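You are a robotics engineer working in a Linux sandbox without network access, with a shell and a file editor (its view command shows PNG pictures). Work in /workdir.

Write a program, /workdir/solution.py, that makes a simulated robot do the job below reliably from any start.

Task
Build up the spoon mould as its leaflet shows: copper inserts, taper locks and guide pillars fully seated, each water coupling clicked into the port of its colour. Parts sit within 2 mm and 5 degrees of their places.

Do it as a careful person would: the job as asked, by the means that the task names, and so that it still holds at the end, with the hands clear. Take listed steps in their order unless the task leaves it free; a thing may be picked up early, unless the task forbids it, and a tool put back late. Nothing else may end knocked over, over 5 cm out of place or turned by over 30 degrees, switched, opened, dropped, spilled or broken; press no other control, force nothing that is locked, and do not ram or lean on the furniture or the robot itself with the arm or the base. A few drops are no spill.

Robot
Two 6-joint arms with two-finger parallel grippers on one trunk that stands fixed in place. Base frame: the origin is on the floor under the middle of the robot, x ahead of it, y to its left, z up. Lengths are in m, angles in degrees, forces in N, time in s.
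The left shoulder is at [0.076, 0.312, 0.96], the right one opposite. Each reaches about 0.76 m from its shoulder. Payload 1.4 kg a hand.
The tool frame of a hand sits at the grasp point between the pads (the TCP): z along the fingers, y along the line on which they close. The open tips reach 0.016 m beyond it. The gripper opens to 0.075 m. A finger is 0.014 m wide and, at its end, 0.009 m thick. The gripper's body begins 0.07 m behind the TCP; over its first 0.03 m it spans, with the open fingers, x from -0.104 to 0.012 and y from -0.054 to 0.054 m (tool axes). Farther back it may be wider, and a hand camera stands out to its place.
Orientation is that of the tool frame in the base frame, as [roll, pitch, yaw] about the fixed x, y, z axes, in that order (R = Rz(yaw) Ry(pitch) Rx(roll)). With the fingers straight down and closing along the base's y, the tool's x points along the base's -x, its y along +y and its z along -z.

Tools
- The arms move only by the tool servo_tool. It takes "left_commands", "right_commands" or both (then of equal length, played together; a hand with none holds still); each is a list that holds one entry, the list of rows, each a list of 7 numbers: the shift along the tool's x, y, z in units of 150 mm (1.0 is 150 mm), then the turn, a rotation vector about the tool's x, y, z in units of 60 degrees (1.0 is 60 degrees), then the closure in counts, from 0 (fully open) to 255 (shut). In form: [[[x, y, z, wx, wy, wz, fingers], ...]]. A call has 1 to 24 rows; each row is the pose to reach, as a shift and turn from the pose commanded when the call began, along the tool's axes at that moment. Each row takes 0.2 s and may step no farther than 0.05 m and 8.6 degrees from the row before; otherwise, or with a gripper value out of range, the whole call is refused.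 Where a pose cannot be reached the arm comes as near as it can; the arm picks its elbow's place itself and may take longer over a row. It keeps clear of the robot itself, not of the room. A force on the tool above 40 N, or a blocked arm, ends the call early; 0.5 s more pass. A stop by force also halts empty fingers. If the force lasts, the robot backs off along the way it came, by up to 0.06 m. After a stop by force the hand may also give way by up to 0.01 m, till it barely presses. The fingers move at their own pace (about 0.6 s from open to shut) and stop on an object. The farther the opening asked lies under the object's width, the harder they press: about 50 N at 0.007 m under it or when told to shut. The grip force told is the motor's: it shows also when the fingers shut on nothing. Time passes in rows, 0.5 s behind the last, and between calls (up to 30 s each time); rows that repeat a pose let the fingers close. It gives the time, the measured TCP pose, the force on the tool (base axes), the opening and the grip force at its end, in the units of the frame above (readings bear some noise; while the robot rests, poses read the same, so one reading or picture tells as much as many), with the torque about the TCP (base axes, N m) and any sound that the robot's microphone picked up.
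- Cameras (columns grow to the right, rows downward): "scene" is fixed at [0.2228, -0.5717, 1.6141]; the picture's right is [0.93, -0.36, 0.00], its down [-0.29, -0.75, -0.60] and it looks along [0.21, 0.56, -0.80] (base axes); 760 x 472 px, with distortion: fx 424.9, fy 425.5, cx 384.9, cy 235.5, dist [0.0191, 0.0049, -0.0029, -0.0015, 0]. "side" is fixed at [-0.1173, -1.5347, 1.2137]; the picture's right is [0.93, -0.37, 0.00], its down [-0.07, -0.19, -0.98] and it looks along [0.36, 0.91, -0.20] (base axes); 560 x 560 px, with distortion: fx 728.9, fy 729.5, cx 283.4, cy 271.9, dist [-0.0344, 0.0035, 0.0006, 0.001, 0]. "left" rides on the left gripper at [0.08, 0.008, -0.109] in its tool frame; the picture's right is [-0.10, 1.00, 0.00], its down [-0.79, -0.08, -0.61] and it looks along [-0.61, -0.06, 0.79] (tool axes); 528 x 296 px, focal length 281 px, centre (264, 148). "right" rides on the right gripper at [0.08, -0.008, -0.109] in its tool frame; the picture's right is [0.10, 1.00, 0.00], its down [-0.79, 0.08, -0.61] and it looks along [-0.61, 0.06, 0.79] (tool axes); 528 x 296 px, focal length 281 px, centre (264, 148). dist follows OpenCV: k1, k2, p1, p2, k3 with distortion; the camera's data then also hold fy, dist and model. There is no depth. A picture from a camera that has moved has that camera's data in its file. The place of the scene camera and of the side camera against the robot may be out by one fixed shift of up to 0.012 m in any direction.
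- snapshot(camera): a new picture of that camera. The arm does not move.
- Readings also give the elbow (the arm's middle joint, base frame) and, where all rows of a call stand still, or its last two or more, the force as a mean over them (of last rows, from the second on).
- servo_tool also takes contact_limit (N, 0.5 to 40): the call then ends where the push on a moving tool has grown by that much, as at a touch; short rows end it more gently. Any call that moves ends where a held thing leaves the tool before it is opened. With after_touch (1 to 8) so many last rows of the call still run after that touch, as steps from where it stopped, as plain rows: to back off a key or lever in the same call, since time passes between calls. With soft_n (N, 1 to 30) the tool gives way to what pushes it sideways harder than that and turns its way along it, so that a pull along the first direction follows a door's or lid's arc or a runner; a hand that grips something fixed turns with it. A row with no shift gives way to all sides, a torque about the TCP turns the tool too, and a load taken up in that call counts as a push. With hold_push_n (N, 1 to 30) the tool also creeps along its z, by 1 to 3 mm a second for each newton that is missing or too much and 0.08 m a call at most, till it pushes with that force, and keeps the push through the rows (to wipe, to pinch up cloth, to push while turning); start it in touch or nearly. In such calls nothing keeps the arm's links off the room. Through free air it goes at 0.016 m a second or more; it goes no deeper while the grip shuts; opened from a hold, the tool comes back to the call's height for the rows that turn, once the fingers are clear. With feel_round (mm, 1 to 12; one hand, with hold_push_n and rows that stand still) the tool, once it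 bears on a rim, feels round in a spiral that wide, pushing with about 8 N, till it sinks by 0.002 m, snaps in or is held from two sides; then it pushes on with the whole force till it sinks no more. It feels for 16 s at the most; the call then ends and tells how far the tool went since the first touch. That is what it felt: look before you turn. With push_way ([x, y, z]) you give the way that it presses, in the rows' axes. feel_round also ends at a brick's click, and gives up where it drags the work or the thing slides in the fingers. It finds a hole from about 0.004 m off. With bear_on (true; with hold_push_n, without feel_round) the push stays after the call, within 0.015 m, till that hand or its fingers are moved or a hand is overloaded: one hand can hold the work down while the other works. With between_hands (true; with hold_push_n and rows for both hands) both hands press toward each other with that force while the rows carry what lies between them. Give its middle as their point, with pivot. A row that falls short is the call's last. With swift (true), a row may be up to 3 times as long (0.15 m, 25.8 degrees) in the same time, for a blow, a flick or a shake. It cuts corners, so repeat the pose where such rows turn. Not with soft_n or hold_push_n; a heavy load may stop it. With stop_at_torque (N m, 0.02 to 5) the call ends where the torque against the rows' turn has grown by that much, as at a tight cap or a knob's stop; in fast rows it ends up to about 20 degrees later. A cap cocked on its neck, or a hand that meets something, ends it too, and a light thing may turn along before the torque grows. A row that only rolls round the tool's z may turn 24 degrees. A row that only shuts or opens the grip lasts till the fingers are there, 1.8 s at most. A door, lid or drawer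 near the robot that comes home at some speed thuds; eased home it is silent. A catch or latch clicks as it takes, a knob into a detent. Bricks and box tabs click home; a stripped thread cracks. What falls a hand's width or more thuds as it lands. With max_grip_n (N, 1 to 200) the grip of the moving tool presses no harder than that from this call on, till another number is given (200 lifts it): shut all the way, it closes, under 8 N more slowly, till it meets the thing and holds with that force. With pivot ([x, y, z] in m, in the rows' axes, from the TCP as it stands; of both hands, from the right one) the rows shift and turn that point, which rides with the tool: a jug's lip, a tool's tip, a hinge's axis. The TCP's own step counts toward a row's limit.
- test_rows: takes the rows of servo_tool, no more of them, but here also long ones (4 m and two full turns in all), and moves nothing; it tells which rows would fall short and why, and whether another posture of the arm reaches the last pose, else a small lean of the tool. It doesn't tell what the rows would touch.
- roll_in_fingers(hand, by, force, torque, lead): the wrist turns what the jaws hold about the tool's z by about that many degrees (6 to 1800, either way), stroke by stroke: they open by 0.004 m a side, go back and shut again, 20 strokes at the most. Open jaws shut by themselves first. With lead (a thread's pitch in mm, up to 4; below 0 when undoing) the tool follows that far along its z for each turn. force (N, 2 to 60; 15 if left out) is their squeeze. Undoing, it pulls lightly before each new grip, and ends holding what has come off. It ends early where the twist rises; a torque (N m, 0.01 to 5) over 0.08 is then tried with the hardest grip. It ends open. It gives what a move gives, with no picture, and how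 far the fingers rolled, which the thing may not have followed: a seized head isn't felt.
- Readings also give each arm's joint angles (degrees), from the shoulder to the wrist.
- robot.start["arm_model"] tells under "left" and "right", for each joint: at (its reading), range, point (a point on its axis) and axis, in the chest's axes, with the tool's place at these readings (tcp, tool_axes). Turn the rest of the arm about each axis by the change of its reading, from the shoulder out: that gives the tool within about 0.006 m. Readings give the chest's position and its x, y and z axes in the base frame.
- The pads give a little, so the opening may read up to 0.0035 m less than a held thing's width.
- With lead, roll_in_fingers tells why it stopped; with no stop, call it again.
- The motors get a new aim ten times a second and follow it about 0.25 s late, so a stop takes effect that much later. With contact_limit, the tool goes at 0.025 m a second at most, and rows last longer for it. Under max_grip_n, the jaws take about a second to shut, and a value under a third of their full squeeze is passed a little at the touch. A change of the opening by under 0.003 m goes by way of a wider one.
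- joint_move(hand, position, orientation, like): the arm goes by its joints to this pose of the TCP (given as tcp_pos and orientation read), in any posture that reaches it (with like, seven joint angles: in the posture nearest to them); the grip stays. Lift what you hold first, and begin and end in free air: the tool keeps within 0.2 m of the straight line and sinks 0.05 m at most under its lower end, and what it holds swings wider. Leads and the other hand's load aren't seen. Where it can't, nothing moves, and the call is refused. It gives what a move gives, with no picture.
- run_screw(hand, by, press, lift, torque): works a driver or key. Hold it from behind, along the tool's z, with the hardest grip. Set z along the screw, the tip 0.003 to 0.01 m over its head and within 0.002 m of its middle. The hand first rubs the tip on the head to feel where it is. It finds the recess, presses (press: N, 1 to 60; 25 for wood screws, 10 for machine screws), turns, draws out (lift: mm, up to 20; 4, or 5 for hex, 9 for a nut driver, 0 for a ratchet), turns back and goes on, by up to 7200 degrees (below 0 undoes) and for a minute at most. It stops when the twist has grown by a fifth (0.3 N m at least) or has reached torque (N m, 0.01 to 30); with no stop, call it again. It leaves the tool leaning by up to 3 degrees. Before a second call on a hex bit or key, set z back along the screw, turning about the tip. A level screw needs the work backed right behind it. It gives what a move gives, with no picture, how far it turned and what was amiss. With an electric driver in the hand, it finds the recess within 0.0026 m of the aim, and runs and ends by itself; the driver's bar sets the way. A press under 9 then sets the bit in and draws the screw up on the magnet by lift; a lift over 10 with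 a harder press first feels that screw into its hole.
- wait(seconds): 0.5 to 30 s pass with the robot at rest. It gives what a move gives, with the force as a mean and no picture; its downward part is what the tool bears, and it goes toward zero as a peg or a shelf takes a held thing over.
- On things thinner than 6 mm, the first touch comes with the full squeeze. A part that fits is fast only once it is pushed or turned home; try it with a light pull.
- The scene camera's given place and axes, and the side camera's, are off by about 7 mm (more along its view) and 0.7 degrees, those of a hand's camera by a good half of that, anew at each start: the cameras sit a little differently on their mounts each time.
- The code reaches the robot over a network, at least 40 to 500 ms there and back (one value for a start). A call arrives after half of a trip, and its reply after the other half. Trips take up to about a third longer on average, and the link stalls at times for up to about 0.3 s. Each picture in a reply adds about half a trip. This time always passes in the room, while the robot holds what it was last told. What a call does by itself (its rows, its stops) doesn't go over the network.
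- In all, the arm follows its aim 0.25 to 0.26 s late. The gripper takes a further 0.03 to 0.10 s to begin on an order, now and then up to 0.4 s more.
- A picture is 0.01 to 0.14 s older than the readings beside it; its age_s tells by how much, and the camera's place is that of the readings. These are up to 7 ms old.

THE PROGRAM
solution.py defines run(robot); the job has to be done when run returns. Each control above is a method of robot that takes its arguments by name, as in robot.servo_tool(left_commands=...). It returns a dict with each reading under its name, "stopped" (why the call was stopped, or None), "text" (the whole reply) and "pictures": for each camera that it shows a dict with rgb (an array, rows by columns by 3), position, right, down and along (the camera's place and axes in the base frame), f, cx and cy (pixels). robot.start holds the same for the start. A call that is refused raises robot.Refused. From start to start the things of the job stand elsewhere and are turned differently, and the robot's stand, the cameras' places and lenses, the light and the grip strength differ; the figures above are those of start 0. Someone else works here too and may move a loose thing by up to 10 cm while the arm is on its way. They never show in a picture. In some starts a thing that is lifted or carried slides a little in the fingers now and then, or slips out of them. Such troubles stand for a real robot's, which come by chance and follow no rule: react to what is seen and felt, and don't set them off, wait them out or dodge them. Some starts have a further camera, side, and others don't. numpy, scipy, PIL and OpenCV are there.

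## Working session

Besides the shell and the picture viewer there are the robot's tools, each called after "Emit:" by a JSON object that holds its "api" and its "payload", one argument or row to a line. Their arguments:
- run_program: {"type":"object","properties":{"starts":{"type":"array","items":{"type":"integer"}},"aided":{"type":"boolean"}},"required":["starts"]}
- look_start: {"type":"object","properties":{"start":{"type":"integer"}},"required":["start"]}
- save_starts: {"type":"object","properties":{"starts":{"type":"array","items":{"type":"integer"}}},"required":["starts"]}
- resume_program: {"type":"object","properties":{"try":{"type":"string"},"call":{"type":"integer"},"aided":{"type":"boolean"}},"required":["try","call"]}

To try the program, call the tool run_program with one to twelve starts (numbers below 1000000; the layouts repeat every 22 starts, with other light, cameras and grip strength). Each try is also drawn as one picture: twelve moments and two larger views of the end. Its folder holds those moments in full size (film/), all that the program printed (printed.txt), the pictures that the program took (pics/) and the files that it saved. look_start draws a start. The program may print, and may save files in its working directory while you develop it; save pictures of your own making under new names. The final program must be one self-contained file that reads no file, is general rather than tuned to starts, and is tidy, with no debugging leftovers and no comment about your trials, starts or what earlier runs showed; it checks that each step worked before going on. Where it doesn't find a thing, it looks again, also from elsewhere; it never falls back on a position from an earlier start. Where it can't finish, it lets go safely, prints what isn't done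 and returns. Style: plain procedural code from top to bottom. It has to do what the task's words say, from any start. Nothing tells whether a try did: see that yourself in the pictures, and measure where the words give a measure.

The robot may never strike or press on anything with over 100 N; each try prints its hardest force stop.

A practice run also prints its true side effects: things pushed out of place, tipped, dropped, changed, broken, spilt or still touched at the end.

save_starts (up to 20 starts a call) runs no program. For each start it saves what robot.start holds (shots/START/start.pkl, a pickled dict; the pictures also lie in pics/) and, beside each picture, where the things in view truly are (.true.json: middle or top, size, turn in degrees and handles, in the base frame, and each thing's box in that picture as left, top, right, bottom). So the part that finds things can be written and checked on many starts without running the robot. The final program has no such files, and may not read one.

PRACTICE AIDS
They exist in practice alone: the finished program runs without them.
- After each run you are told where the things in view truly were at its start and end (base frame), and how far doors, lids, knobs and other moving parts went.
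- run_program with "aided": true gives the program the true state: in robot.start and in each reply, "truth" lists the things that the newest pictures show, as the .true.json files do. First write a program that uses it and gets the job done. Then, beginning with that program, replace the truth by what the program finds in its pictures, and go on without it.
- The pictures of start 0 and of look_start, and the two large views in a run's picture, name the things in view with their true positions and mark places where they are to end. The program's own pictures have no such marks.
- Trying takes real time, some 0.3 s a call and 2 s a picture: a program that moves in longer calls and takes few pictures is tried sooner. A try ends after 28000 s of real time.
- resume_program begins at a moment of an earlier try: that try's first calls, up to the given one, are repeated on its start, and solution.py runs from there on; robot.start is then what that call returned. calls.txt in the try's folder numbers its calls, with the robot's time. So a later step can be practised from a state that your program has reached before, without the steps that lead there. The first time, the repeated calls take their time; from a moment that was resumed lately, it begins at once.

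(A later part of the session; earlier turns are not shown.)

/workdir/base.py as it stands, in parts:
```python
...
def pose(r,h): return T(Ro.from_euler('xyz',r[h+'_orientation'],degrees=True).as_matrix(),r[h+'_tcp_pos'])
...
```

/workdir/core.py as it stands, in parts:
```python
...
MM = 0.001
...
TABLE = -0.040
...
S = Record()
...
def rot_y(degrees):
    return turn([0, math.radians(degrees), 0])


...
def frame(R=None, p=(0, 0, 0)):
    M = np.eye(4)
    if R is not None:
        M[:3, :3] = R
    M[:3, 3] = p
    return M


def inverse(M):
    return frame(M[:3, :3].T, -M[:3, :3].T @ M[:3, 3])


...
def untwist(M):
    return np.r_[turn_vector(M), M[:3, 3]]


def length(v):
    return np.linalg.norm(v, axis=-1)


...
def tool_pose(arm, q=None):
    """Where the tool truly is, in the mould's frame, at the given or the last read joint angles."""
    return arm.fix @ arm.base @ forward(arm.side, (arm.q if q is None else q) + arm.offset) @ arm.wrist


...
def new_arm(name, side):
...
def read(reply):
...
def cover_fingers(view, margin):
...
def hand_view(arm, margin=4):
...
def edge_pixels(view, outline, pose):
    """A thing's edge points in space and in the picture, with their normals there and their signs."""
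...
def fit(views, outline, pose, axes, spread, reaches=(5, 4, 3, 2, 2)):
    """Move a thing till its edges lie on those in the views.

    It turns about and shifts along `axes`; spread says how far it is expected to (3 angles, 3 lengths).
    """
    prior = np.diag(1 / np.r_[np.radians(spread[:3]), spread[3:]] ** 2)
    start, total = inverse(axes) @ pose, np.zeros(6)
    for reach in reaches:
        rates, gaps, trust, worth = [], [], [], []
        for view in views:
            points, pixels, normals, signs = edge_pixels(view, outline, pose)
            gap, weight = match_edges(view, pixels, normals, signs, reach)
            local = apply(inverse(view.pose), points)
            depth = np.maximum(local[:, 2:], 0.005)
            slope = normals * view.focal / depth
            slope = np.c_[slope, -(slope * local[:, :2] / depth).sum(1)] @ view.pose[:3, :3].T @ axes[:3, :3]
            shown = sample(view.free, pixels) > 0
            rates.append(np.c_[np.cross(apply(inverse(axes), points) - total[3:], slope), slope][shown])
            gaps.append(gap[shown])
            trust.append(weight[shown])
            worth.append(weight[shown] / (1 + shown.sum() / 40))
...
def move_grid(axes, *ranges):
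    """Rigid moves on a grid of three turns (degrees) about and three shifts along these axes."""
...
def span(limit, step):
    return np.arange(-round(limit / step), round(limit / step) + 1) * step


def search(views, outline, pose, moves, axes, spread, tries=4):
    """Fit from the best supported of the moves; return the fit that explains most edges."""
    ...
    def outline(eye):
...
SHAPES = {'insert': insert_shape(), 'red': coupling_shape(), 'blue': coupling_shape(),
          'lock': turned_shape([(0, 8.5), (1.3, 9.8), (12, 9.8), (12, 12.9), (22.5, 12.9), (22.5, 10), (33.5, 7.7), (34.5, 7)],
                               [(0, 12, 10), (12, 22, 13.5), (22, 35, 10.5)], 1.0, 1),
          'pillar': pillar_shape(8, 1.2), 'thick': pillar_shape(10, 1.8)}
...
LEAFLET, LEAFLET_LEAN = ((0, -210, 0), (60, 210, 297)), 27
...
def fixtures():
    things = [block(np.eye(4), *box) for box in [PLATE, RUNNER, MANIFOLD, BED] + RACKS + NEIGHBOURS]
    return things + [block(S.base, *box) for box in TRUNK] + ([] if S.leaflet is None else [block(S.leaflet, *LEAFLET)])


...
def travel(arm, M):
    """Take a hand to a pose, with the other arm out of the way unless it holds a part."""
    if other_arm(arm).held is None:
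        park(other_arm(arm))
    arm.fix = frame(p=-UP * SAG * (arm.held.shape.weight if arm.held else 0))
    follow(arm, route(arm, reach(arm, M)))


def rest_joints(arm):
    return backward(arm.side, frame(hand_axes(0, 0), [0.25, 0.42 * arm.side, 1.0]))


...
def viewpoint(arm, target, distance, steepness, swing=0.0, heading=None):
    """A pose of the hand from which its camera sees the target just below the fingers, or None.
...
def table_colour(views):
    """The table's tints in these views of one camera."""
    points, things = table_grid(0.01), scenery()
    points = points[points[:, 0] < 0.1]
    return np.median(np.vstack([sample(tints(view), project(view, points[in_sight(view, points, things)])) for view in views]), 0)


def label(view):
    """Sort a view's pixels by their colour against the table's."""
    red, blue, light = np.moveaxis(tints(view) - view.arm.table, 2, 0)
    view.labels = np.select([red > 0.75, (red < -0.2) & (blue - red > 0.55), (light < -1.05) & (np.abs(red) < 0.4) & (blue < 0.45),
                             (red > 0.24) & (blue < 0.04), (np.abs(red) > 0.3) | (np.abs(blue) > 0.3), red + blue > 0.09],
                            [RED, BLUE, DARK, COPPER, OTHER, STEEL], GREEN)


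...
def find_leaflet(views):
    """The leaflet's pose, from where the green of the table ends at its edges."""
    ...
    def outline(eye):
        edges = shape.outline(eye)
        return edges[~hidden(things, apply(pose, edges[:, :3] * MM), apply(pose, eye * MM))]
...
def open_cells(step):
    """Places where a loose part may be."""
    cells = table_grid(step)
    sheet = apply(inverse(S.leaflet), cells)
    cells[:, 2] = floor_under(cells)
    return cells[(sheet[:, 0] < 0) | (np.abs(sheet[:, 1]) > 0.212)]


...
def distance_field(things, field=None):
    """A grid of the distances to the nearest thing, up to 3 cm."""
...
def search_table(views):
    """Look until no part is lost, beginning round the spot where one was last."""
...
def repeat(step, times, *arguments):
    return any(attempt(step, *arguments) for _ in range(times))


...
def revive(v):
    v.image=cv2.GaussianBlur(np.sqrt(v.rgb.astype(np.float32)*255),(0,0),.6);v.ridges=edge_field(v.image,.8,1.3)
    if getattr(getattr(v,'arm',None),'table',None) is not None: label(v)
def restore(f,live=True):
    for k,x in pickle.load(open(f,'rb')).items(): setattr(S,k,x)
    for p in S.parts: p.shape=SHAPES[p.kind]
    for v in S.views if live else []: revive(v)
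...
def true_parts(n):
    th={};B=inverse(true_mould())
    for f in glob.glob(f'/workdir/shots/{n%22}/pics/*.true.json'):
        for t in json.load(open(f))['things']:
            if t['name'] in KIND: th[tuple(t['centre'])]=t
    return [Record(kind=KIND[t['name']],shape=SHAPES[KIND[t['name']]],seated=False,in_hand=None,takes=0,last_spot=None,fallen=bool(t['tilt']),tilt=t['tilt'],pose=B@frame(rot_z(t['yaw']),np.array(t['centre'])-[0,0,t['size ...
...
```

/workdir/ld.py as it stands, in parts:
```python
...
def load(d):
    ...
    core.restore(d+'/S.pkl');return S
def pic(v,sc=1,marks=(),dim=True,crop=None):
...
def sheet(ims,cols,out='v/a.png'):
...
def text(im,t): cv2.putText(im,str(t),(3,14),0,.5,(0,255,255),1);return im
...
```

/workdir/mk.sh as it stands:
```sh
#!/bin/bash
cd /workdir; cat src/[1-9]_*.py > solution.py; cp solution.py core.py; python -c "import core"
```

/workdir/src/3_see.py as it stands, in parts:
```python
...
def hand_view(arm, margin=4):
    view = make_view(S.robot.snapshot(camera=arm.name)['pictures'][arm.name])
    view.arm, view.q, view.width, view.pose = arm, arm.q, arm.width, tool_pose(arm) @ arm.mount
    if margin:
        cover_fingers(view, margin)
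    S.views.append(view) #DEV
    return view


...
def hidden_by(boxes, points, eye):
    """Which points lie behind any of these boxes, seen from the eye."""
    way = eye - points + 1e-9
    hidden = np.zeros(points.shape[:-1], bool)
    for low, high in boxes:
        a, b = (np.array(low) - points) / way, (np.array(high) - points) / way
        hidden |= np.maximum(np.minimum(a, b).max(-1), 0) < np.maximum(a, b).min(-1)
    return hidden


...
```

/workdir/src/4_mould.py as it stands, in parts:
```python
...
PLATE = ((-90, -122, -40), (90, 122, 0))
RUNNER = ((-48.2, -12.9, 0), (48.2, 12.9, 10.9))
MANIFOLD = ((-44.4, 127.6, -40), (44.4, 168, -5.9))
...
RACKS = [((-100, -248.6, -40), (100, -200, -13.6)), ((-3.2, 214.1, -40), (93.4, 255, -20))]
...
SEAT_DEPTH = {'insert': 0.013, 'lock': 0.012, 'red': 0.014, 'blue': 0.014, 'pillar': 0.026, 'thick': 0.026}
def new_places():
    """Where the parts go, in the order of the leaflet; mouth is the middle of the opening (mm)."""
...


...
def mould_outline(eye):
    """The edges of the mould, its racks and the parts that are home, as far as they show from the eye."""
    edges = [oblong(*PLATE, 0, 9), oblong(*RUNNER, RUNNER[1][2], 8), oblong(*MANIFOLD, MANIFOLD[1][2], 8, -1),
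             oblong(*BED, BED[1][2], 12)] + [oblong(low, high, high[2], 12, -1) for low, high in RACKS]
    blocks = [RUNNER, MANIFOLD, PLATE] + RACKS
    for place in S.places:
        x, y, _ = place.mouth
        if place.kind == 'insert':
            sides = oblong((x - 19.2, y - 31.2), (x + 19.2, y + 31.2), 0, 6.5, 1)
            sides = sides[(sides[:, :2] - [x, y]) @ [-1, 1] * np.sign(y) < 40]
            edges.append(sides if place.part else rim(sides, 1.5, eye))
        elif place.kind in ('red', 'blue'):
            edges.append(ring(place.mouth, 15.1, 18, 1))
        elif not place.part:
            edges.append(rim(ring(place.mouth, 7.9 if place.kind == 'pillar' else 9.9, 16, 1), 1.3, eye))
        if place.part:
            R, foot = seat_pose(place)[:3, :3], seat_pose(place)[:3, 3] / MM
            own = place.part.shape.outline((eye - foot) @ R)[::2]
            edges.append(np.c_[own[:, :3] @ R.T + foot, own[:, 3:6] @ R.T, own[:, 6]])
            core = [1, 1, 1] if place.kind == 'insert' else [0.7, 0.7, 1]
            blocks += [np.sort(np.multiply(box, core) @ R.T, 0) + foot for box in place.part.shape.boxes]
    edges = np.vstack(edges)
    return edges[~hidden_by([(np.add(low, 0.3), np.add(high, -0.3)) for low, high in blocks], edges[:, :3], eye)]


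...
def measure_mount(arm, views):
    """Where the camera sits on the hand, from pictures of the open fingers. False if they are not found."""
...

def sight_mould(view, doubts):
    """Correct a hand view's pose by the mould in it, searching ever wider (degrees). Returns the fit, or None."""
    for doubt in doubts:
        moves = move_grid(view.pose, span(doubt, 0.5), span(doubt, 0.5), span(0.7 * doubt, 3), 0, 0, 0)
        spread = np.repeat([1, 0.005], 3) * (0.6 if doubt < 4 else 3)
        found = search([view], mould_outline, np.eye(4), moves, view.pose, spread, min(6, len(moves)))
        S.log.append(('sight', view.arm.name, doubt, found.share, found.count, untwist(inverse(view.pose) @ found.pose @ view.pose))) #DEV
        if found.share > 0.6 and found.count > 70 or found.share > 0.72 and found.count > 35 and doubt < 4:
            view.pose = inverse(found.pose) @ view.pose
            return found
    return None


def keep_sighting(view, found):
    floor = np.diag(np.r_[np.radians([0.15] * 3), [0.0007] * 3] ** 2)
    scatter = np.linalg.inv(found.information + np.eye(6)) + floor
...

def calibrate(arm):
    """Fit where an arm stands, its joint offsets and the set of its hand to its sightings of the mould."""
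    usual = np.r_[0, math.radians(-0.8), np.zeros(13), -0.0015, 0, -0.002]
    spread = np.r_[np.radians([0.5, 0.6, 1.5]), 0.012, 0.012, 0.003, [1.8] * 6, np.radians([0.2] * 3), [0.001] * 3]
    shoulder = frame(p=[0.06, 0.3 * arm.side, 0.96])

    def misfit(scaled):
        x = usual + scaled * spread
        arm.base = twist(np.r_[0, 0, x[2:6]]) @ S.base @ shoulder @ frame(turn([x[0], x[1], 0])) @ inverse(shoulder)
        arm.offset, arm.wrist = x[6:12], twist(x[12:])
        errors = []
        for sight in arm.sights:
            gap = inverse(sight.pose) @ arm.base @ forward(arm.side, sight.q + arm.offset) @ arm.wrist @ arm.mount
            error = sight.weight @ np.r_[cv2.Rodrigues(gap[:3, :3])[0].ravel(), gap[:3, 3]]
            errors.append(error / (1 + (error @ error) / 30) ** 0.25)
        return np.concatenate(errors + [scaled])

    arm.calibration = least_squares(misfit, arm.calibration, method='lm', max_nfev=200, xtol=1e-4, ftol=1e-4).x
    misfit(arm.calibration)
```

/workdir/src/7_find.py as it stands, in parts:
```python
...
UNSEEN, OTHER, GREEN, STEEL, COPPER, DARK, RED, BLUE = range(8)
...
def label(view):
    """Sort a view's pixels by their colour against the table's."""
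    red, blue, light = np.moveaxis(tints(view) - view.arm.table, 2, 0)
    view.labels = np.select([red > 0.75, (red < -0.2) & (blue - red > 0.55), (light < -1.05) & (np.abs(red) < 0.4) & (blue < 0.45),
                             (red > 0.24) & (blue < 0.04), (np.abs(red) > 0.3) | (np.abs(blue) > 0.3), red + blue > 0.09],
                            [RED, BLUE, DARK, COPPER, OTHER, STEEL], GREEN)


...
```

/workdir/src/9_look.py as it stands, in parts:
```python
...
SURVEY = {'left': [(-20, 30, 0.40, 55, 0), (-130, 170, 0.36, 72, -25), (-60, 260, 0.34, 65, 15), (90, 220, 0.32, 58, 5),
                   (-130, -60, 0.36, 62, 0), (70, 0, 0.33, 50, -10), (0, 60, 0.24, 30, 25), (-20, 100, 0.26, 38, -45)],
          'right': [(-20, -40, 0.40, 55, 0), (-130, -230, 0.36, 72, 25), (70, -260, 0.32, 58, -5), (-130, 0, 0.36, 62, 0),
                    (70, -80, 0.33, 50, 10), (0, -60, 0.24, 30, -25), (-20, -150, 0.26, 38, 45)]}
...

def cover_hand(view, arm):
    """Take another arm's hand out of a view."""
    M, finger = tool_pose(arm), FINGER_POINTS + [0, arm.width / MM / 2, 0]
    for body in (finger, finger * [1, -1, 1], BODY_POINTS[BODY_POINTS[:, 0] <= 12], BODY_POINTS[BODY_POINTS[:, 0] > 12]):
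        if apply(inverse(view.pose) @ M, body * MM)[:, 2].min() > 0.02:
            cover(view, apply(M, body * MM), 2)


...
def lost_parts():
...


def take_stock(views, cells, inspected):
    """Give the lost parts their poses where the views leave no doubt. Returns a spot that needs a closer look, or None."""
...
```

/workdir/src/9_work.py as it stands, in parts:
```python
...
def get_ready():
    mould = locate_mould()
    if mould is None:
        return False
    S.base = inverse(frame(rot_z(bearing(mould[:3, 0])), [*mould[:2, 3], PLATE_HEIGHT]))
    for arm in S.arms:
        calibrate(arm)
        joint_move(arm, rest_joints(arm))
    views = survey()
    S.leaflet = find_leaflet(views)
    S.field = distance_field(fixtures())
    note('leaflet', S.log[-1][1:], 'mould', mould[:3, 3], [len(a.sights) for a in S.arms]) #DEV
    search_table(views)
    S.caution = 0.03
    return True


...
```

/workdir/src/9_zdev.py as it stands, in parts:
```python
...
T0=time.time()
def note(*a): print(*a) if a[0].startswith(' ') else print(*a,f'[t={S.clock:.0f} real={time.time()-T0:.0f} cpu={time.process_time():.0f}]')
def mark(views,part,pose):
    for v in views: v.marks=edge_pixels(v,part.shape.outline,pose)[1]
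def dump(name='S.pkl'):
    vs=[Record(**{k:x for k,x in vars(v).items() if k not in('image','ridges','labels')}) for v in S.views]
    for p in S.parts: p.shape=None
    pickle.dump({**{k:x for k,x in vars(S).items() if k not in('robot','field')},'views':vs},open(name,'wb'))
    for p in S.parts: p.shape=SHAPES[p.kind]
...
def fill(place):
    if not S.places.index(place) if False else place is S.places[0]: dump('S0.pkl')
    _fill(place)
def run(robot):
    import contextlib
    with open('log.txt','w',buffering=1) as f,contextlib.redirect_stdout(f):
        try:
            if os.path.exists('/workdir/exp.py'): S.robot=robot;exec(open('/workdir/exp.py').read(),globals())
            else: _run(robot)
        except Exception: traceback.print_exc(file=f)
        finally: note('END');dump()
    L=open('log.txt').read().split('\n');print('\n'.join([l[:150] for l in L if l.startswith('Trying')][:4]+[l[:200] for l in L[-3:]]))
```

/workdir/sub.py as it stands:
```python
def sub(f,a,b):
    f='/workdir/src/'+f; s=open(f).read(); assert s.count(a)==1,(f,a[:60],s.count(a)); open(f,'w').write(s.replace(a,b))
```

```bash
cd /workdir; python - <<'E'
from sub import sub
sub('3_see.py',"hidden |= np.maximum(np.minimum(a, b).max(-1), 0) < np.maximum(a, b).min(-1)","hidden |= np.maximum(np.minimum(a, b).max(-1), 0) < np.minimum(np.maximum(a, b).min(-1), 1)")
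sub('7_find.py',"[RED, BLUE, DARK, COPPER, OTHER, STEEL], GREEN)","[RED, BLUE, DARK, COPPER, OTHER, STEEL], GREEN).astype(np.uint8)")
sub('3_see.py',"    S.views.append(view) #DEV\n","    keep(view) #DEV\n")
sub('9_work.py',"    search_table(views)\n    S.caution","    surveyed() #DEV\n    search_table(views)\n    S.caution")
s=open('src/9_zdev.py').read()
s=s.replace("def dump(name","""def keep(view):
    S.views.append(view)
    if len(S.views)>50:
        v=S.views[-36];v.image=v.ridges=v.labels=None
        if len(S.views)==51:
            for v in S.views[:16]: v.image=v.ridges=v.labels=None
    if time.process_time()>500 or S.clock>2200: raise TimeoutError('dev limit')
def surveyed():
    dump('S0.pkl')
    if os.path.exists('/workdir/survey_only'): raise TimeoutError('survey only')
def dump(name""").replace("    if not S.places.index(place) if False else place is S.places[0]: dump('S0.pkl')\n","    if place is S.places[0]: dump('S1.pkl')\n")
s=s.replace("def note(*a): print(*a) if a[0].startswith(' ') else print(*a,f'[t={S.clock:.0f} real={time.time()-T0:.0f} cpu={time.process_time():.0f}]')","import resource\ndef note(*a): print(*a) if a[0].startswith(' ') else print(*a,f'[t={S.clock:.0f} real={time.time()-T0:.0f} cpu={time.process_time():.0f} m={resource.getrusage(0).ru_maxrss//1024} v={len(S.views)}]')")
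s=s.replace("        except Exception: traceback","        except TimeoutError as e: print(e)\n        except Exception: traceback")
open('src/9_zdev.py','w').write(s)
E
./mk.sh; touch survey_only; rm -rf runs/018_*/pics.bak; du -sh runs; python lst.py 4 6 11 12 | cut -c1-400
```

```text
1.6G	runs
4 bwc 0.416,0.241 | ci 0.403,0.105 y-15 | ci 0.428,-0.025 y-14 | ci 0.501,0.299 y-92 | ci 0.528,-0.265 y102 | gp 0.398,-0.224 | gp 0.473,0.111 | gp 0.602,-0.111 | rwc 0.679,0.157 | tl 0.400,0.177 | tl 0.580,0.331 | tgp 0.394,-0.103
6 bwc 0.559,0.226 | ci 0.349,0.103 y149 | ci 0.422,-0.086 y34 | ci 0.424,-0.261 y152 | ci 0.440,0.235 y-28 | gp 0.469,-0.177 | gp 0.690,-0.290 | gp 0.697,-0.245 | rwc 0.699,0.268 | tl 0.512,0.269 | tl 0.696,0.203 | tgp 0.617,-0.287
11 bwc 0.556,0.185 TILT90 y-68.0 z0.75 | ci 0.337,0.157 y-165 | ci 0.345,-0.098 y-70 | ci 0.363,0.009 y-167 | ci 0.377,-0.299 y37 | gp 0.400,-0.116 | gp 0.604,-0.192 | gp 0.693,-0.244 | rwc 0.406,0.238 | tl 0.454,0.278 | tl 0.684,0.268 | tgp 0.514,-0.157
12 bwc 0.639,0.320 | ci 0.373,0.042 y171 | ci 0.380,0.238 y-58 | ci 0.385,-0.092 y147 | ci 0.491,-0.297 y-134 | gp 0.391,-0.218 | gp 0.607,-0.115 | gp 0.633,0.004 | rwc 0.502,0.237 | tl 0.368,0.153 | tl 0.423,0.315 | tgp 0.336,-0.234
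```

Emit:
{"api": "run_program", "payload": {
  "starts": [114,116,121,122]
}}

```text
start 114: the program ran to its end; ended at 71 s after 33 calls; force stops 0; side effects: none; picture: runs/019_start114/film.png
truly, at the start (base frame, m): cavity insert middle [0.403, 0.105, 0.752], turned -15.0 degrees; cavity insert middle [0.501, 0.299, 0.752], turned -92.0 degrees; cavity insert middle [0.428, -0.025, 0.752], turned -14.0 degrees; cavity insert middle [0.528, -0.265, 0.752], turned 102.0 degrees; guide pillar middle [0.398, -0.224, 0.778], turned 177.0 degrees; guide pillar middle [0.473, 0.111, 0.778], turned 67.0 degrees; guide pillar middle [0.602, -0.111, 0.778], turned -74.0 degrees; thick guide pillar middle [0.394, -0.103, 0.778], turned 51.0 degrees; taper lock middle [0.4, 0.177, 0.757], turned -97.0 degrees; taper lock middle [0.58, 0.331, 0.757], turned -127.0 degrees; blue water coupling middle [0.416, 0.241, 0.763], turned 103.0 degrees; red water coupling middle [0.679, 0.157, 0.763], turned -163.0 degrees; blue hose plug middle [0.396, -0.388, 0.747], turned 180.0 degrees; yellow hose plug middle [0.436, -0.388, 0.747], turned 180.0 degrees; blue hose plug middle [0.476, -0.388, 0.747], turned 180.0 degrees; yellow hose plug middle [0.516, -0.388, 0.747], turned 180.0 degrees
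truly, at the end (base frame, m): cavity insert middle [0.403, 0.105, 0.752], turned -15.0 degrees; cavity insert middle [0.501, 0.299, 0.752], turned -92.0 degrees; cavity insert middle [0.428, -0.025, 0.752], turned -14.0 degrees; cavity insert middle [0.528, -0.265, 0.752], turned 102.0 degrees; guide pillar middle [0.398, -0.224, 0.778], turned 177.0 degrees; guide pillar middle [0.473, 0.111, 0.778], turned 67.0 degrees; guide pillar middle [0.602, -0.111, 0.778], turned -74.0 degrees; thick guide pillar middle [0.394, -0.103, 0.778], turned 51.0 degrees; taper lock middle [0.4, 0.177, 0.757], turned -97.0 degrees; taper lock middle [0.58, 0.331, 0.757], turned -127.0 degrees; blue water coupling middle [0.416, 0.241, 0.763], turned 103.0 degrees; red water coupling middle [0.679, 0.157, 0.763], turned -163.0 degrees; yellow hose plug middle [0.516, -0.388, 0.747], turned 180.0 degrees; blue hose plug middle [0.476, -0.388, 0.747], turned 180.0 degrees; yellow hose plug middle [0.436, -0.388, 0.747], turned 180.0 degrees; blue hose plug middle [0.396, -0.388, 0.747], turned 180.0 degrees
survey only
END [t=70 real=96 cpu=16 m=294 v=15]

start 116: the program ran to its end; ended at 65 s after 33 calls; force stops 0; side effects: none; picture: runs/019_start116/film.png
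truly, at the start (base frame, m): cavity insert middle [0.44, 0.235, 0.752], turned -28.0 degrees; cavity insert middle [0.349, 0.103, 0.752], turned 149.0 degrees; cavity insert middle [0.422, -0.086, 0.752], turned 34.0 degrees; cavity insert middle [0.424, -0.261, 0.752], turned 152.0 degrees; guide pillar middle [0.69, -0.29, 0.778], turned 180.0 degrees; guide pillar middle [0.697, -0.245, 0.778], turned 47.0 degrees; guide pillar middle [0.469, -0.177, 0.778], turned -126.0 degrees; thick guide pillar middle [0.617, -0.287, 0.778], turned 73.0 degrees; taper lock middle [0.696, 0.203, 0.757], turned 7.0 degrees; taper lock middle [0.512, 0.269, 0.757], turned 162.0 degrees; blue water coupling middle [0.559, 0.226, 0.763], turned 165.0 degrees; red water coupling middle [0.699, 0.268, 0.763], turned 47.0 degrees; blue hose plug middle [0.396, -0.438, 0.747], turned 180.0 degrees; yellow hose plug middle [0.436, -0.438, 0.747], turned 180.0 degrees; blue hose plug middle [0.476, -0.438, 0.747], turned 180.0 degrees; yellow hose plug middle [0.516, -0.438, 0.747], turned 180.0 degrees
truly, at the end (base frame, m): cavity insert middle [0.44, 0.235, 0.752], turned -28.0 degrees; cavity insert middle [0.349, 0.103, 0.752], turned 149.0 degrees; cavity insert middle [0.422, -0.086, 0.752], turned 34.0 degrees; cavity insert middle [0.424, -0.261, 0.752], turned 152.0 degrees; guide pillar middle [0.69, -0.29, 0.778], turned 180.0 degrees; guide pillar middle [0.697, -0.245, 0.778], turned 47.0 degrees; guide pillar middle [0.469, -0.177, 0.778], turned -126.0 degrees; thick guide pillar middle [0.617, -0.287, 0.778], turned 73.0 degrees; taper lock middle [0.696, 0.203, 0.757], turned 7.0 degrees; taper lock middle [0.512, 0.269, 0.757], turned 162.0 degrees; blue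 water coupling middle [0.559, 0.226, 0.763], turned 165.0 degrees; red water coupling middle [0.699, 0.268, 0.763], turned 47.0 degrees; yellow hose plug middle [0.516, -0.438, 0.747], turned 180.0 degrees; blue hose plug middle [0.476, -0.438, 0.747], turned 180.0 degrees; yellow hose plug middle [0.436, -0.438, 0.747], turned 180.0 degrees; blue hose plug middle [0.396, -0.438, 0.747], turned 180.0 degrees
survey only
END [t=65 real=88 cpu=15 m=295 v=15]

start 121: the program ran to its end; ended at 64 s after 33 calls; force stops 0; side effects: none; picture: runs/019_start121/film.png
truly, at the start (base frame, m): cavity insert middle [0.337, 0.157, 0.752], turned -165.0 degrees; cavity insert middle [0.363, 0.009, 0.752], turned -167.0 degrees; cavity insert middle [0.377, -0.299, 0.752], turned 37.0 degrees; cavity insert middle [0.345, -0.098, 0.752], turned -70.0 degrees; guide pillar middle [0.4, -0.116, 0.778], turned -94.0 degrees; guide pillar middle [0.604, -0.192, 0.778], turned -156.0 degrees; guide pillar middle [0.693, -0.244, 0.778], turned -180.0 degrees; thick guide pillar middle [0.514, -0.157, 0.778], turned 24.0 degrees; taper lock middle [0.684, 0.268, 0.757], turned -88.0 degrees; taper lock middle [0.454, 0.278, 0.757], turned -6.0 degrees; blue water coupling middle [0.556, 0.185, 0.75], turned -68.0 degrees; red water coupling middle [0.406, 0.238, 0.763], turned 60.0 degrees; blue hose plug middle [0.346, -0.438, 0.747], turned 180.0 degrees; yellow hose plug middle [0.386, -0.438, 0.747], turned 180.0 degrees; blue hose plug middle [0.426, -0.438, 0.747], turned 180.0 degrees; yellow hose plug middle [0.466, -0.438, 0.747], turned 180.0 degrees
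truly, at the end (base frame, m): cavity insert middle [0.337, 0.157, 0.752], turned -165.0 degrees; cavity insert middle [0.363, 0.009, 0.752], turned -167.0 degrees; cavity insert middle [0.377, -0.299, 0.752], turned 37.0 degrees; cavity insert middle [0.345, -0.098, 0.752], turned -70.0 degrees; guide pillar middle [0.4, -0.116, 0.778], turned -94.0 degrees; guide pillar middle [0.604, -0.192, 0.778], turned -156.0 degrees; guide pillar middle [0.693, -0.244, 0.778], turned -180.0 degrees; thick guide pillar middle [0.514, -0.157, 0.778], turned 24.0 degrees; taper lock middle [0.684, 0.268, 0.757], turned -88.0 degrees; taper lock middle [0.454, 0.278, 0.757], turned -6.0 degrees; blue water coupling middle [0.556, 0.185, 0.75], turned -68.0 degrees; red water coupling middle [0.406, 0.238, 0.763], turned 60.0 degrees; yellow hose plug middle [0.466, -0.438, 0.747], turned 180.0 degrees; blue hose plug middle [0.426, -0.438, 0.747], turned 180.0 degrees; yellow hose plug middle [0.386, -0.438, 0.747], turned 180.0 degrees; blue hose plug middle [0.346, -0.438, 0.747], turned 180.0 degrees
survey only
END [t=63 real=93 cpu=20 m=324 v=15]

start 122: the program ran to its end; ended at 69 s after 33 calls; force stops 0; side effects: none; picture: runs/019_start122/film.png
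truly, at the start (base frame, m): cavity insert middle [0.38, 0.238, 0.752], turned -58.0 degrees; cavity insert middle [0.373, 0.042, 0.752], turned 171.0 degrees; cavity insert middle [0.385, -0.092, 0.752], turned 147.0 degrees; cavity insert middle [0.491, -0.297, 0.752], turned -134.0 degrees; guide pillar middle [0.607, -0.115, 0.778], turned 41.0 degrees; guide pillar middle [0.391, -0.218, 0.778], turned 114.0 degrees; guide pillar middle [0.633, 0.004, 0.778], turned 168.0 degrees; thick guide pillar middle [0.336, -0.234, 0.778], turned -46.0 degrees; taper lock middle [0.368, 0.153, 0.757], turned -101.0 degrees; taper lock middle [0.423, 0.315, 0.757], turned 118.0 degrees; blue water coupling middle [0.639, 0.32, 0.763], turned -89.0 degrees; red water coupling middle [0.502, 0.237, 0.763], turned -32.0 degrees; blue hose plug middle [0.346, -0.388, 0.747], turned 180.0 degrees; yellow hose plug middle [0.386, -0.388, 0.747], turned 180.0 degrees; blue hose plug middle [0.426, -0.388, 0.747], turned 180.0 degrees; yellow hose plug middle [0.466, -0.388, 0.747], turned 180.0 degrees
truly, at the end (base frame, m): cavity insert middle [0.38, 0.238, 0.752], turned -58.0 degrees; cavity insert middle [0.373, 0.042, 0.752], turned 171.0 degrees; cavity insert middle [0.385, -0.092, 0.752], turned 147.0 degrees; cavity insert middle [0.491, -0.297, 0.752], turned -134.0 degrees; guide pillar middle [0.607, -0.115, 0.778], turned 41.0 degrees; guide pillar middle [0.391, -0.218, 0.778], turned 114.0 degrees; guide pillar middle [0.633, 0.004, 0.778], turned 168.0 degrees; thick guide pillar middle [0.336, -0.234, 0.778], turned -46.0 degrees; taper lock middle [0.368, 0.153, 0.757], turned -101.0 degrees; taper lock middle [0.423, 0.315, 0.757], turned 118.0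 degrees; blue water coupling middle [0.639, 0.32, 0.763], turned -89.0 degrees; red water coupling middle [0.502, 0.237, 0.763], turned -32.0 degrees; yellow hose plug middle [0.466, -0.388, 0.747], turned 180.0 degrees; blue hose plug middle [0.426, -0.388, 0.747], turned 180.0 degrees; yellow hose plug middle [0.386, -0.388, 0.747], turned 180.0 degrees; blue hose plug middle [0.346, -0.388, 0.747], turned 180.0 degrees
survey only
END [t=68 real=91 cpu=15 m=289 v=15]
```

```bash
cd /workdir; rm survey_only; cat > t32.py <<'E'
from ld import *
for d in sys.argv[1:]:
    core.restore(sorted(glob.glob('runs/'+d.replace(':','_start')))[0]+'/S0.pkl',False)
    print(d,' '.join(f'{l[1][0]}{l[2]}:{l[3]:.2f}/{l[4]}' if l[0]=='sight' else f'M{l[2]:.2f}' for l in S.log if l[0] in('sight','mount')))
    for a in S.arms: print('  ',a.offset,untwist(inverse(new_arm(a.name,a.side).mount)@a.mount)*np.repeat([57.3,1000],3))
E
python t32.py 019:114 019:116 019:121 019:122;  python - <<'E'
from ld import *
load('019:121')
sheet([text(pic(S.views[i],1.1,[(edge_pixels(S.views[i],mould_outline,np.eye(4))[1],(255,0,0))],dim=False),f'{i} {bool(S.views[i].placed)}') for i in (0,8,9,11,13,14)],3)
E
```

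```text
019:114 M0.99 l8:0.91/262 l8:0.97/169 l0:0.95/167 l0:0.99/131 l0:0.96/261 l0:0.98/141 l0:0.93/292 l0:0.93/250 M0.91 r8:0.93/198 r8:0.97/200 r0:0.98/94 r0:0.90/246 r0:0.89/222 r0:0.93/262 r0:0.77/230
   [ 0.91  1.   -0.03  3.58  2.36 -2.55] [ 0.31 -0.02  0.12 -1.75  0.14  4.43]
   [-1.15  1.08  0.63  2.58 -1.64 -1.37] [-0.03 -0.03 -0.06 -2.66 -0.47  1.02]
019:116 M0.99 l8:0.95/277 l8:0.97/232 l0:0.98/191 l0:0.97/143 l0:0.98/266 l0:0.95/166 l0:0.93/307 l0:0.92/257 M0.93 r8:0.95/211 r8:0.99/150 r0:0.88/83 r0:0.93/271 r0:0.95/230 r0:0.91/244 r0:0.83/218
   [-0.21  1.23 -0.43 -1.17  0.52 -0.24] [-0.13 -0.05  0.06 -3.94 -4.32 -0.67]
   [-0.35  1.57  0.72  0.06  0.86  0.  ] [-0.    0.14  0.31 -2.96 -2.85  3.81]
019:121 M0.98 l8:0.93/261 l8:0.97/217 l0:0.97/176 l0:0.97/135 l0:0.88/215 l0:0.90/141 l0:0.92/292 l0:0.92/232 M0.98 r8:0.54/215 r8:0.66/118 r8:0.59/95 r8:0.67/271 r0:0.37/215 r8:0.51/217 r0:0.22/307 r8:0.90/316 r0:0.35/222 r8:0.85/217
   [-1.62  1.18  0.1  -2.41 -1.69 -2.5 ] [ 0.15  0.01  0.03 -4.02  2.89 -6.3 ]
   [ 0.26 -0.37  0.41  1.61 -0.77  1.24] [-0.02 -0.01  0.07 -3.37 -1.57  1.16]
019:122 M0.98 l8:0.92/268 l8:0.99/170 l0:0.99/175 l0:0.98/119 l0:0.98/244 l0:0.99/131 l0:0.98/238 l0:0.87/248 M0.95 r8:0.94/197 r8:0.96/111 r0:0.96/97 r0:0.92/245 r0:0.96/210 r0:0.91/313 r0:0.76/221
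   [ 1.23  1.13 -0.12  0.04  2.12  0.88] [ 0.14 -0.11 -0.33  0.83 -0.97  6.09]
   [ 0.38  1.03  0.04 -1.11  1.08 -0.83] [ 0.25 -0.04 -0.09  2.28  2.76 -8.74]
```

View /workdir/v/a.png

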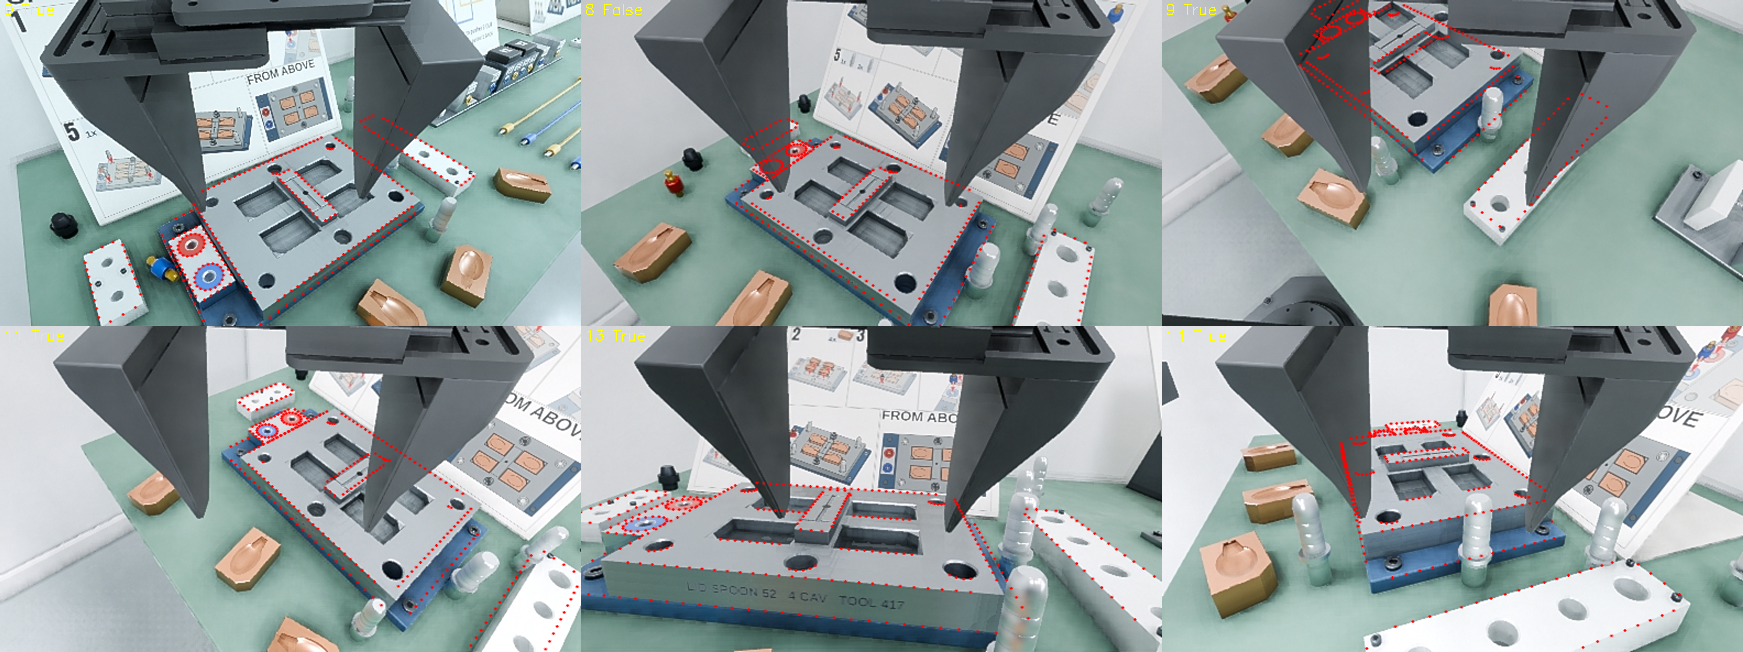

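```bash
cd /workdir; cat >> sub.py <<'E'
def between(f,a,b,new):
    s=open('src/'+f).read();i=s.index(a);j=s.index(b,i) if b else len(s);open('src/'+f,'w').write(s[:i]+new+s[j:])
E
python - <<'E'
from sub import *
sub('4_mould.py',"blocks = [RUNNER, MANIFOLD, PLATE] + RACKS","blocks = [RUNNER, MANIFOLD, (PLATE[0], (90, 122, -3))] + RACKS")
sub('4_mould.py',"""            own = place.part.shape.outline((eye - foot) @ R)[::2]
""","""            own = place.part.shape.outline((eye - foot) @ R)[::2]
            own = own[own[:, 2] > SEAT_DEPTH[place.kind] / MM - 0.1]
""")
between('4_mould.py','def sight_mould','def calibrate','''def sight_mould(view, doubts):
    """Correct a hand view's pose by the mould in it, searching ever wider (degrees). Returns the fit, or None."""
    for doubt in doubts:
        moves = move_grid(view.pose, span(doubt, 0.5), span(doubt, 0.5), span(0.7 * doubt, 2), 0, 0, 0)
        spread = np.repeat([1, 0.005], 3) * (0.6 if doubt < 4 else 3)
        found = search([view], mould_outline, np.eye(4), moves, view.pose, spread, min(8, len(moves)))
        found = fit([view], mould_outline, found.pose, view.pose, spread) if doubt else found
        S.log.append(('sight', view.arm.name, doubt, found.share, found.count, untwist(inverse(view.pose) @ found.pose @ view.pose))) #DEV
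        if found.share > 0.7 and found.count > (35 if doubt < 4 else 100):
            view.pose = inverse(found.pose) @ view.pose
            return found
    return None


''')
between('9_look.py','def survey','def cover_hand','''def learn_from(view, doubts):
    """Place a view by the mould in it, and calibrate its arm by that."""
    arm = view.arm
    view.pose = tool_pose(arm, view.q) @ arm.mount
    cover_fingers(view, 4)
    view.placed = sight_mould(view, doubts)
    if view.placed:
        floor = np.diag(np.r_[np.radians([0.15] * 3), [0.0007] * 3] ** 2)
        scatter = np.linalg.inv(view.placed.information + np.eye(6)) + floor
        arm.sights.append(Record(q=view.q, pose=view.pose, weight=np.linalg.inv(np.linalg.cholesky(scatter))))
        calibrate(arm)


def survey(arm):
    """Look at the mould and the table from all round, and calibrate an arm by the mould."""
    views, measured = [], False
    for x, y, *how in SURVEY[arm.name]:
        M = viewpoint(arm, np.array([x * MM, y * MM, TABLE / 2]), *how)
        if M is not None:
            travel(arm, M)
            views.append(hand_view(arm, 0))
            measured = measured or measure_mount(arm, views)
            learn_from(views[-1], (8,) if len(arm.sights) < 2 else (0, 8))
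    arm.sights = []
    for view in sorted(views, key=lambda one: not one.placed):
        learn_from(view, (0, 3)) if not view.placed else None
    arm.table = table_colour(views)
    for view in views:
        label(view)
    return views


'''.replace("""    arm.sights = []
    for view in sorted(views, key=lambda one: not one.placed):
        learn_from(view, (0, 3)) if not view.placed else None
""","""    for view in views:
        if not view.placed:
            learn_from(view, (0, 3))
"""))
sub('9_work.py',"    views = survey()\n","    views = survey(S.arms[0]) + survey(S.arms[1])\n")
E
./mk.sh; cat >> ld.py <<'E'
def rd(d): return sorted(glob.glob('runs/'+d.replace(':','_start')))[0]
def resurvey(d,quiet=False):
    core.restore(rd(d)+'/S0.pkl',False)
    S.views=S.views[:15];S.log=[];S.places=new_places();S.caution=.03
    S.parts=[Record(kind=p.kind,shape=SHAPES[p.kind],pose=None,in_hand=None,width=0.,fallen=False,seated=False,takes=0,last_spot=None,failed=[]) for p in S.places]
    S.leaflet=frame(rot_y(LEAFLET_LEAN),(0.125,-0.04,TABLE))
    for a in S.arms:
        q=a.q;a.__dict__.update(vars(new_arm(a.name,a.side)));calibrate(a);a.q=rest_joints(a);own=[];m=False
        for v in [v for v in S.views if v.arm is a]:
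            revive(v);v.free[3:-3,3:-3]=1;own.append(v);m=m or measure_mount(a,own);learn_from(v,(8,) if len(a.sights)<2 else (0,8))
        for v in own:
            if not v.placed: learn_from(v,(0,3))
        a.table=table_colour(own)
        for v in own: label(v)
    S.leaflet=find_leaflet(S.views);S.field=distance_field(fixtures())
    if not quiet: print(d,' '.join(f'{l[1][0]}{l[2]}:{l[3]:.2f}' for l in S.log if l[0]=='sight'),S.log[-1][1:])
    return S.views
SURV={0:'018:110',1:'017:1',2:'017:2',3:'018:113',4:'019:114',5:'018:115',6:'019:116',7:'018:117',8:'018:118',9:'017:9',10:'018:120',11:'019:121',12:'019:122',13:'018:123',14:'018:124'}
E
cat > t33.py <<'E'
from ld import *
import io,contextlib
for n in eval(sys.argv[1]):
    views=resurvey(SURV[n]);core.dump(f'v/surv{n}.pkl');t=time.process_time()
    cells=open_cells(.003);o=io.StringIO()
    with contextlib.redirect_stdout(o): doubt=take_stock(views,cells[cells[:,2]==TABLE],[])
    T=true_parts(n);out=[]
    for l in o.getvalue().split('\n'):
        if l:
            w=l.split();spot=np.array(l.split('[')[1].split(']')[0].split(),float)/1000
            e=min([length((p.pose[:2,3]-spot[:2])) for p in T if p.kind==w[1]])
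            out.append(f"{w[1][:3]}{'F'*(w[2]!='fallen=False')} {w[4]}/{w[6]}"+(f' ERR{e*1000:.0f}' if e>.003 else ''))
    print('   ',', '.join(out),'lost',[p.kind for p in lost_parts()],f'{time.process_time()-t:.0f}s')
E
(python t33.py "range(0,15,2)" > v/o1 &  python t33.py "range(1,15,2)" > v/o2; wait); cat v/o1 v/o2
```

```text
018:110 l8:0.91 l8:0.92 l0:0.97 l0:0.97 l0:0.92 l0:0.96 l0:0.89 l0:0.87 r8:0.97 r8:0.97 r0:0.97 r0:0.96 r0:0.91 r0:0.93 r0:0.92 (array([-3.  ,  0.14, -0.09]), 168)
    ins 0.89/5, ins 0.83/4, ins 0.83/6, ins 0.80/8, loc 0.89/7, loc 0.66/2, red 0.74/8, blu 0.77/8, pil 0.80/5, thi 0.74/4, pil 0.66/4, pil 0.64/4 lost [] 16s
017:2 l8:0.97 l8:0.99 l0:0.99 l0:0.99 l0:0.97 l0:0.99 l0:0.95 l0:0.95 r8:0.94 r8:0.92 r0:0.90 r0:0.95 r0:0.89 r0:0.89 r0:0.81 (array([-1.  ,  0.16,  0.  ]), 200)
    ins 0.88/5, ins 0.86/5, ins 0.83/2, ins 0.81/8, loc 0.84/5, loc 0.79/6, red 0.68/5, blu 0.82/5, pil 0.79/8, pil 0.79/8, pil 0.68/2, thi 0.67/6 lost [] 17s
019:114 l8:0.95 l8:0.98 l0:0.97 l0:1.00 l0:0.97 l0:0.98 l0:0.93 l0:0.94 r8:0.96 r8:0.96 r0:0.98 r0:0.94 r0:0.91 r0:0.92 r0:0.81 (array([ 0.  ,  0.14, -0.01]), 178)
    ins 0.90/6, ins 0.90/6, ins 0.89/4, ins 0.84/5, loc 0.87/8, loc 0.74/4, blu 0.60/2, pil 0.84/8, pil 0.84/8, thi 0.82/4, pil 0.78/3 lost ['red', 'blue'] 18s
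019:116 l8:0.96 l8:0.97 l0:0.99 l0:0.99 l0:0.99 l0:0.98 l0:0.94 l0:0.94 r8:0.96 r8:0.96 r0:0.94 r0:0.95 r0:0.94 r0:0.90 r0:0.86 (array([-1.  ,  0.16,  0.  ]), 244)
    ins 0.88/5, ins 0.85/2, ins 0.85/3, ins 0.84/5, loc 0.89/8, loc 0.79/4, red 0.78/8, blu 0.81/8, pil 0.84/6, thi 0.80/6, pil 0.71/7, pil 0.69/8 lost [] 18s
018:118 l8:0.97 l8:0.99 l0:0.99 l0:0.99 l0:0.99 l0:0.98 l0:0.98 l0:0.93 r8:0.97 r8:0.98 r0:0.99 r0:0.96 r0:0.92 r0:0.92 r0:0.89 (array([ 1.  ,  0.15, -0.02]), 223)
    ins 0.92/6, ins 0.89/7, ins 0.88/2, ins 0.85/4, loc 0.86/6, loc 0.84/4, red 0.79/3, blu 0.86/3, pil 0.82/8, pil 0.80/7, thi 0.79/7, pil 0.64/2 lost [] 17s
018:120 l8:0.96 l8:1.00 l0:1.00 l0:0.99 l0:0.99 l0:0.98 l0:0.95 l0:0.94 r8:0.98 r8:0.99 r0:0.96 r0:0.97 r0:0.92 r0:0.92 r0:0.93 (array([0.  , 0.16, 0.  ]), 222)
    ins 0.93/6, ins 0.92/4, ins 0.90/6, ins 0.90/3, loc 0.93/4, loc 0.88/2, red 0.85/5, blu 0.90/8, thi 0.85/7, pil 0.80/8, pil 0.76/2, pil 0.75/7 lost [] 17s
019:122 l8:0.95 l8:0.99 l0:1.00 l0:0.99 l0:0.98 l0:0.97 l0:0.95 l0:0.91 r8:0.93 r8:0.94 r0:0.94 r0:0.93 r0:0.94 r0:0.91 r0:0.80 (array([-2.  ,  0.15,  0.04]), 172)
    ins 0.90/6, ins 0.89/4, ins 0.87/6, ins 0.87/2, loc 0.83/4, loc 0.72/3, red 0.79/7, blu 0.85/7, pil 0.78/8, pil 0.74/7, pil 0.60/2, pil 0.43/8 ERR16, pil 0.40/1 ERR57 lost ['pillar', 'thick'] 17s
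018:124 l8:0.96 l8:0.98 l0:1.00 l0:0.99 l0:0.96 l0:0.98 l0:0.93 l0:0.94 r8:0.99 r8:0.99 r0:0.93 r0:0.96 r0:0.94 r0:0.89 r0:0.91 (array([ 3.  ,  0.12, -0.02]), 113)
    ins 0.91/8, ins 0.90/3, ins 0.90/6, ins 0.90/5, loc 0.92/8, loc 0.85/8, red 0.75/7, blu 0.87/6, pil 0.78/7, pil 0.74/7, thi 0.73/6, pil 0.64/2 lost [] 18s
017:1 l8:0.96 l8:1.00 l0:0.99 l0:0.99 l0:0.99 l0:0.98 l0:0.94 l0:0.96 r8:0.99 r8:0.96 r0:0.93 r0:0.96 r0:0.90 r0:0.92 r0:0.85 (array([0.  , 0.16, 0.  ]), 182)
    ins 0.90/6, ins 0.88/5, ins 0.85/6, ins 0.78/2, loc 0.86/7, loc 0.82/3, red 0.56/3, blu 0.82/4, pil 0.80/8, pil 0.80/7, pil 0.79/8, thi 0.79/5 lost ['red'] 16s
018:113 l8:0.95 l8:0.95 l0:0.98 l0:0.98 l0:0.96 l0:0.97 l0:0.96 l0:0.93 r8:0.97 r8:0.96 r0:0.90 r0:0.96 r0:0.94 r0:0.89 r0:0.86 (array([ 0.  ,  0.15, -0.01]), 235)
    ins 0.85/3, ins 0.83/7, ins 0.82/6, ins 0.82/4, loc 0.76/4, loc 0.72/4, red 0.61/6, blu 0.83/8, pil 0.79/8, thi 0.72/8, pil 0.70/5, pil 0.70/4 lost ['red'] 16s
018:115 l8:0.94 l8:0.94 l0:0.98 l0:0.98 l0:0.95 l0:0.92 l0:0.90 l0:0.90 r8:0.98 r8:0.96 r0:0.97 r0:0.98 r0:0.94 r0:0.95 r0:0.91 (array([0.  , 0.15, 0.  ]), 184)
    ins 0.85/6, ins 0.84/4, ins 0.82/5, ins 0.77/7, loc 0.92/4, loc 0.89/5, red 0.76/7, blu 0.85/2, pil 0.82/7, pil 0.78/5, thi 0.76/5, pil 0.73/4 lost [] 20s
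018:117 l8:0.97 l8:0.97 l0:0.99 l0:0.98 l0:0.97 l0:0.97 l0:0.94 l0:0.95 r8:0.98 r8:0.99 r0:0.91 r0:0.96 r0:0.90 r0:0.95 r0:0.89 (array([-1.  ,  0.16,  0.  ]), 216)
    ins 0.90/3, ins 0.87/7, ins 0.86/5, ins 0.83/5, loc 0.90/7, loc 0.84/3, red 0.81/8, pil 0.83/8, thi 0.79/7, pil 0.72/3, bluF 0.75/5, pilF 0.83/5 lost ['blue', 'pillar'] 51s
017:9 l8:0.98 l8:1.00 l0:0.99 l0:0.99 l0:0.97 l0:0.17 l8:0.97 l0:0.94 l0:0.97 r8:0.99 r8:0.98 r0:0.94 r0:0.99 r0:0.90 r0:0.93 r0:0.89 (array([0.  , 0.16, 0.  ]), 223)
    ins 0.90/5, ins 0.90/7, ins 0.87/6, ins 0.87/5, loc 0.91/4, loc 0.90/3, red 0.87/2, blu 0.88/5, pil 0.81/5, thi 0.75/8, pil 0.74/4, pil 0.73/5 lost [] 16s
019:121 l8:0.96 l8:0.98 l0:0.98 l0:0.97 l0:0.94 l0:0.94 l0:0.92 l0:0.93 r8:0.96 r8:0.98 r0:0.97 r0:0.96 r0:0.91 r0:0.89 r0:0.89 (array([-2.  ,  0.14,  0.02]), 147)
    ins 0.93/5 ERR50, ins 0.92/6 ERR50, ins 0.89/5 ERR50, ins 0.82/1 ERR50, loc 0.92/8 ERR49, loc 0.91/3 ERR50, red 0.82/3 ERR49, thi 0.86/8 ERR50, pil 0.85/5 ERR50, pil 0.77/8 ERR51, pil 0.73/6 ERR50 lost ['insert', 'blue'] 16s
018:123 l8:0.95 l8:0.99 l0:0.99 l0:0.99 l0:0.99 l0:0.99 l0:0.95 l0:0.92 r8:0.97 r8:0.96 r0:0.98 r0:0.98 r0:0.96 r0:0.93 r0:0.90 (array([0.  , 0.16, 0.  ]), 206)
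    ins 0.89/4, ins 0.87/5, ins 0.84/2, ins 0.75/3, loc 0.91/6, loc 0.88/8, red 0.59/2, pil 0.80/5, pil 0.77/6, pil 0.69/3, pil 0.68/3 lost ['red', 'blue', 'thick'] 13s
```

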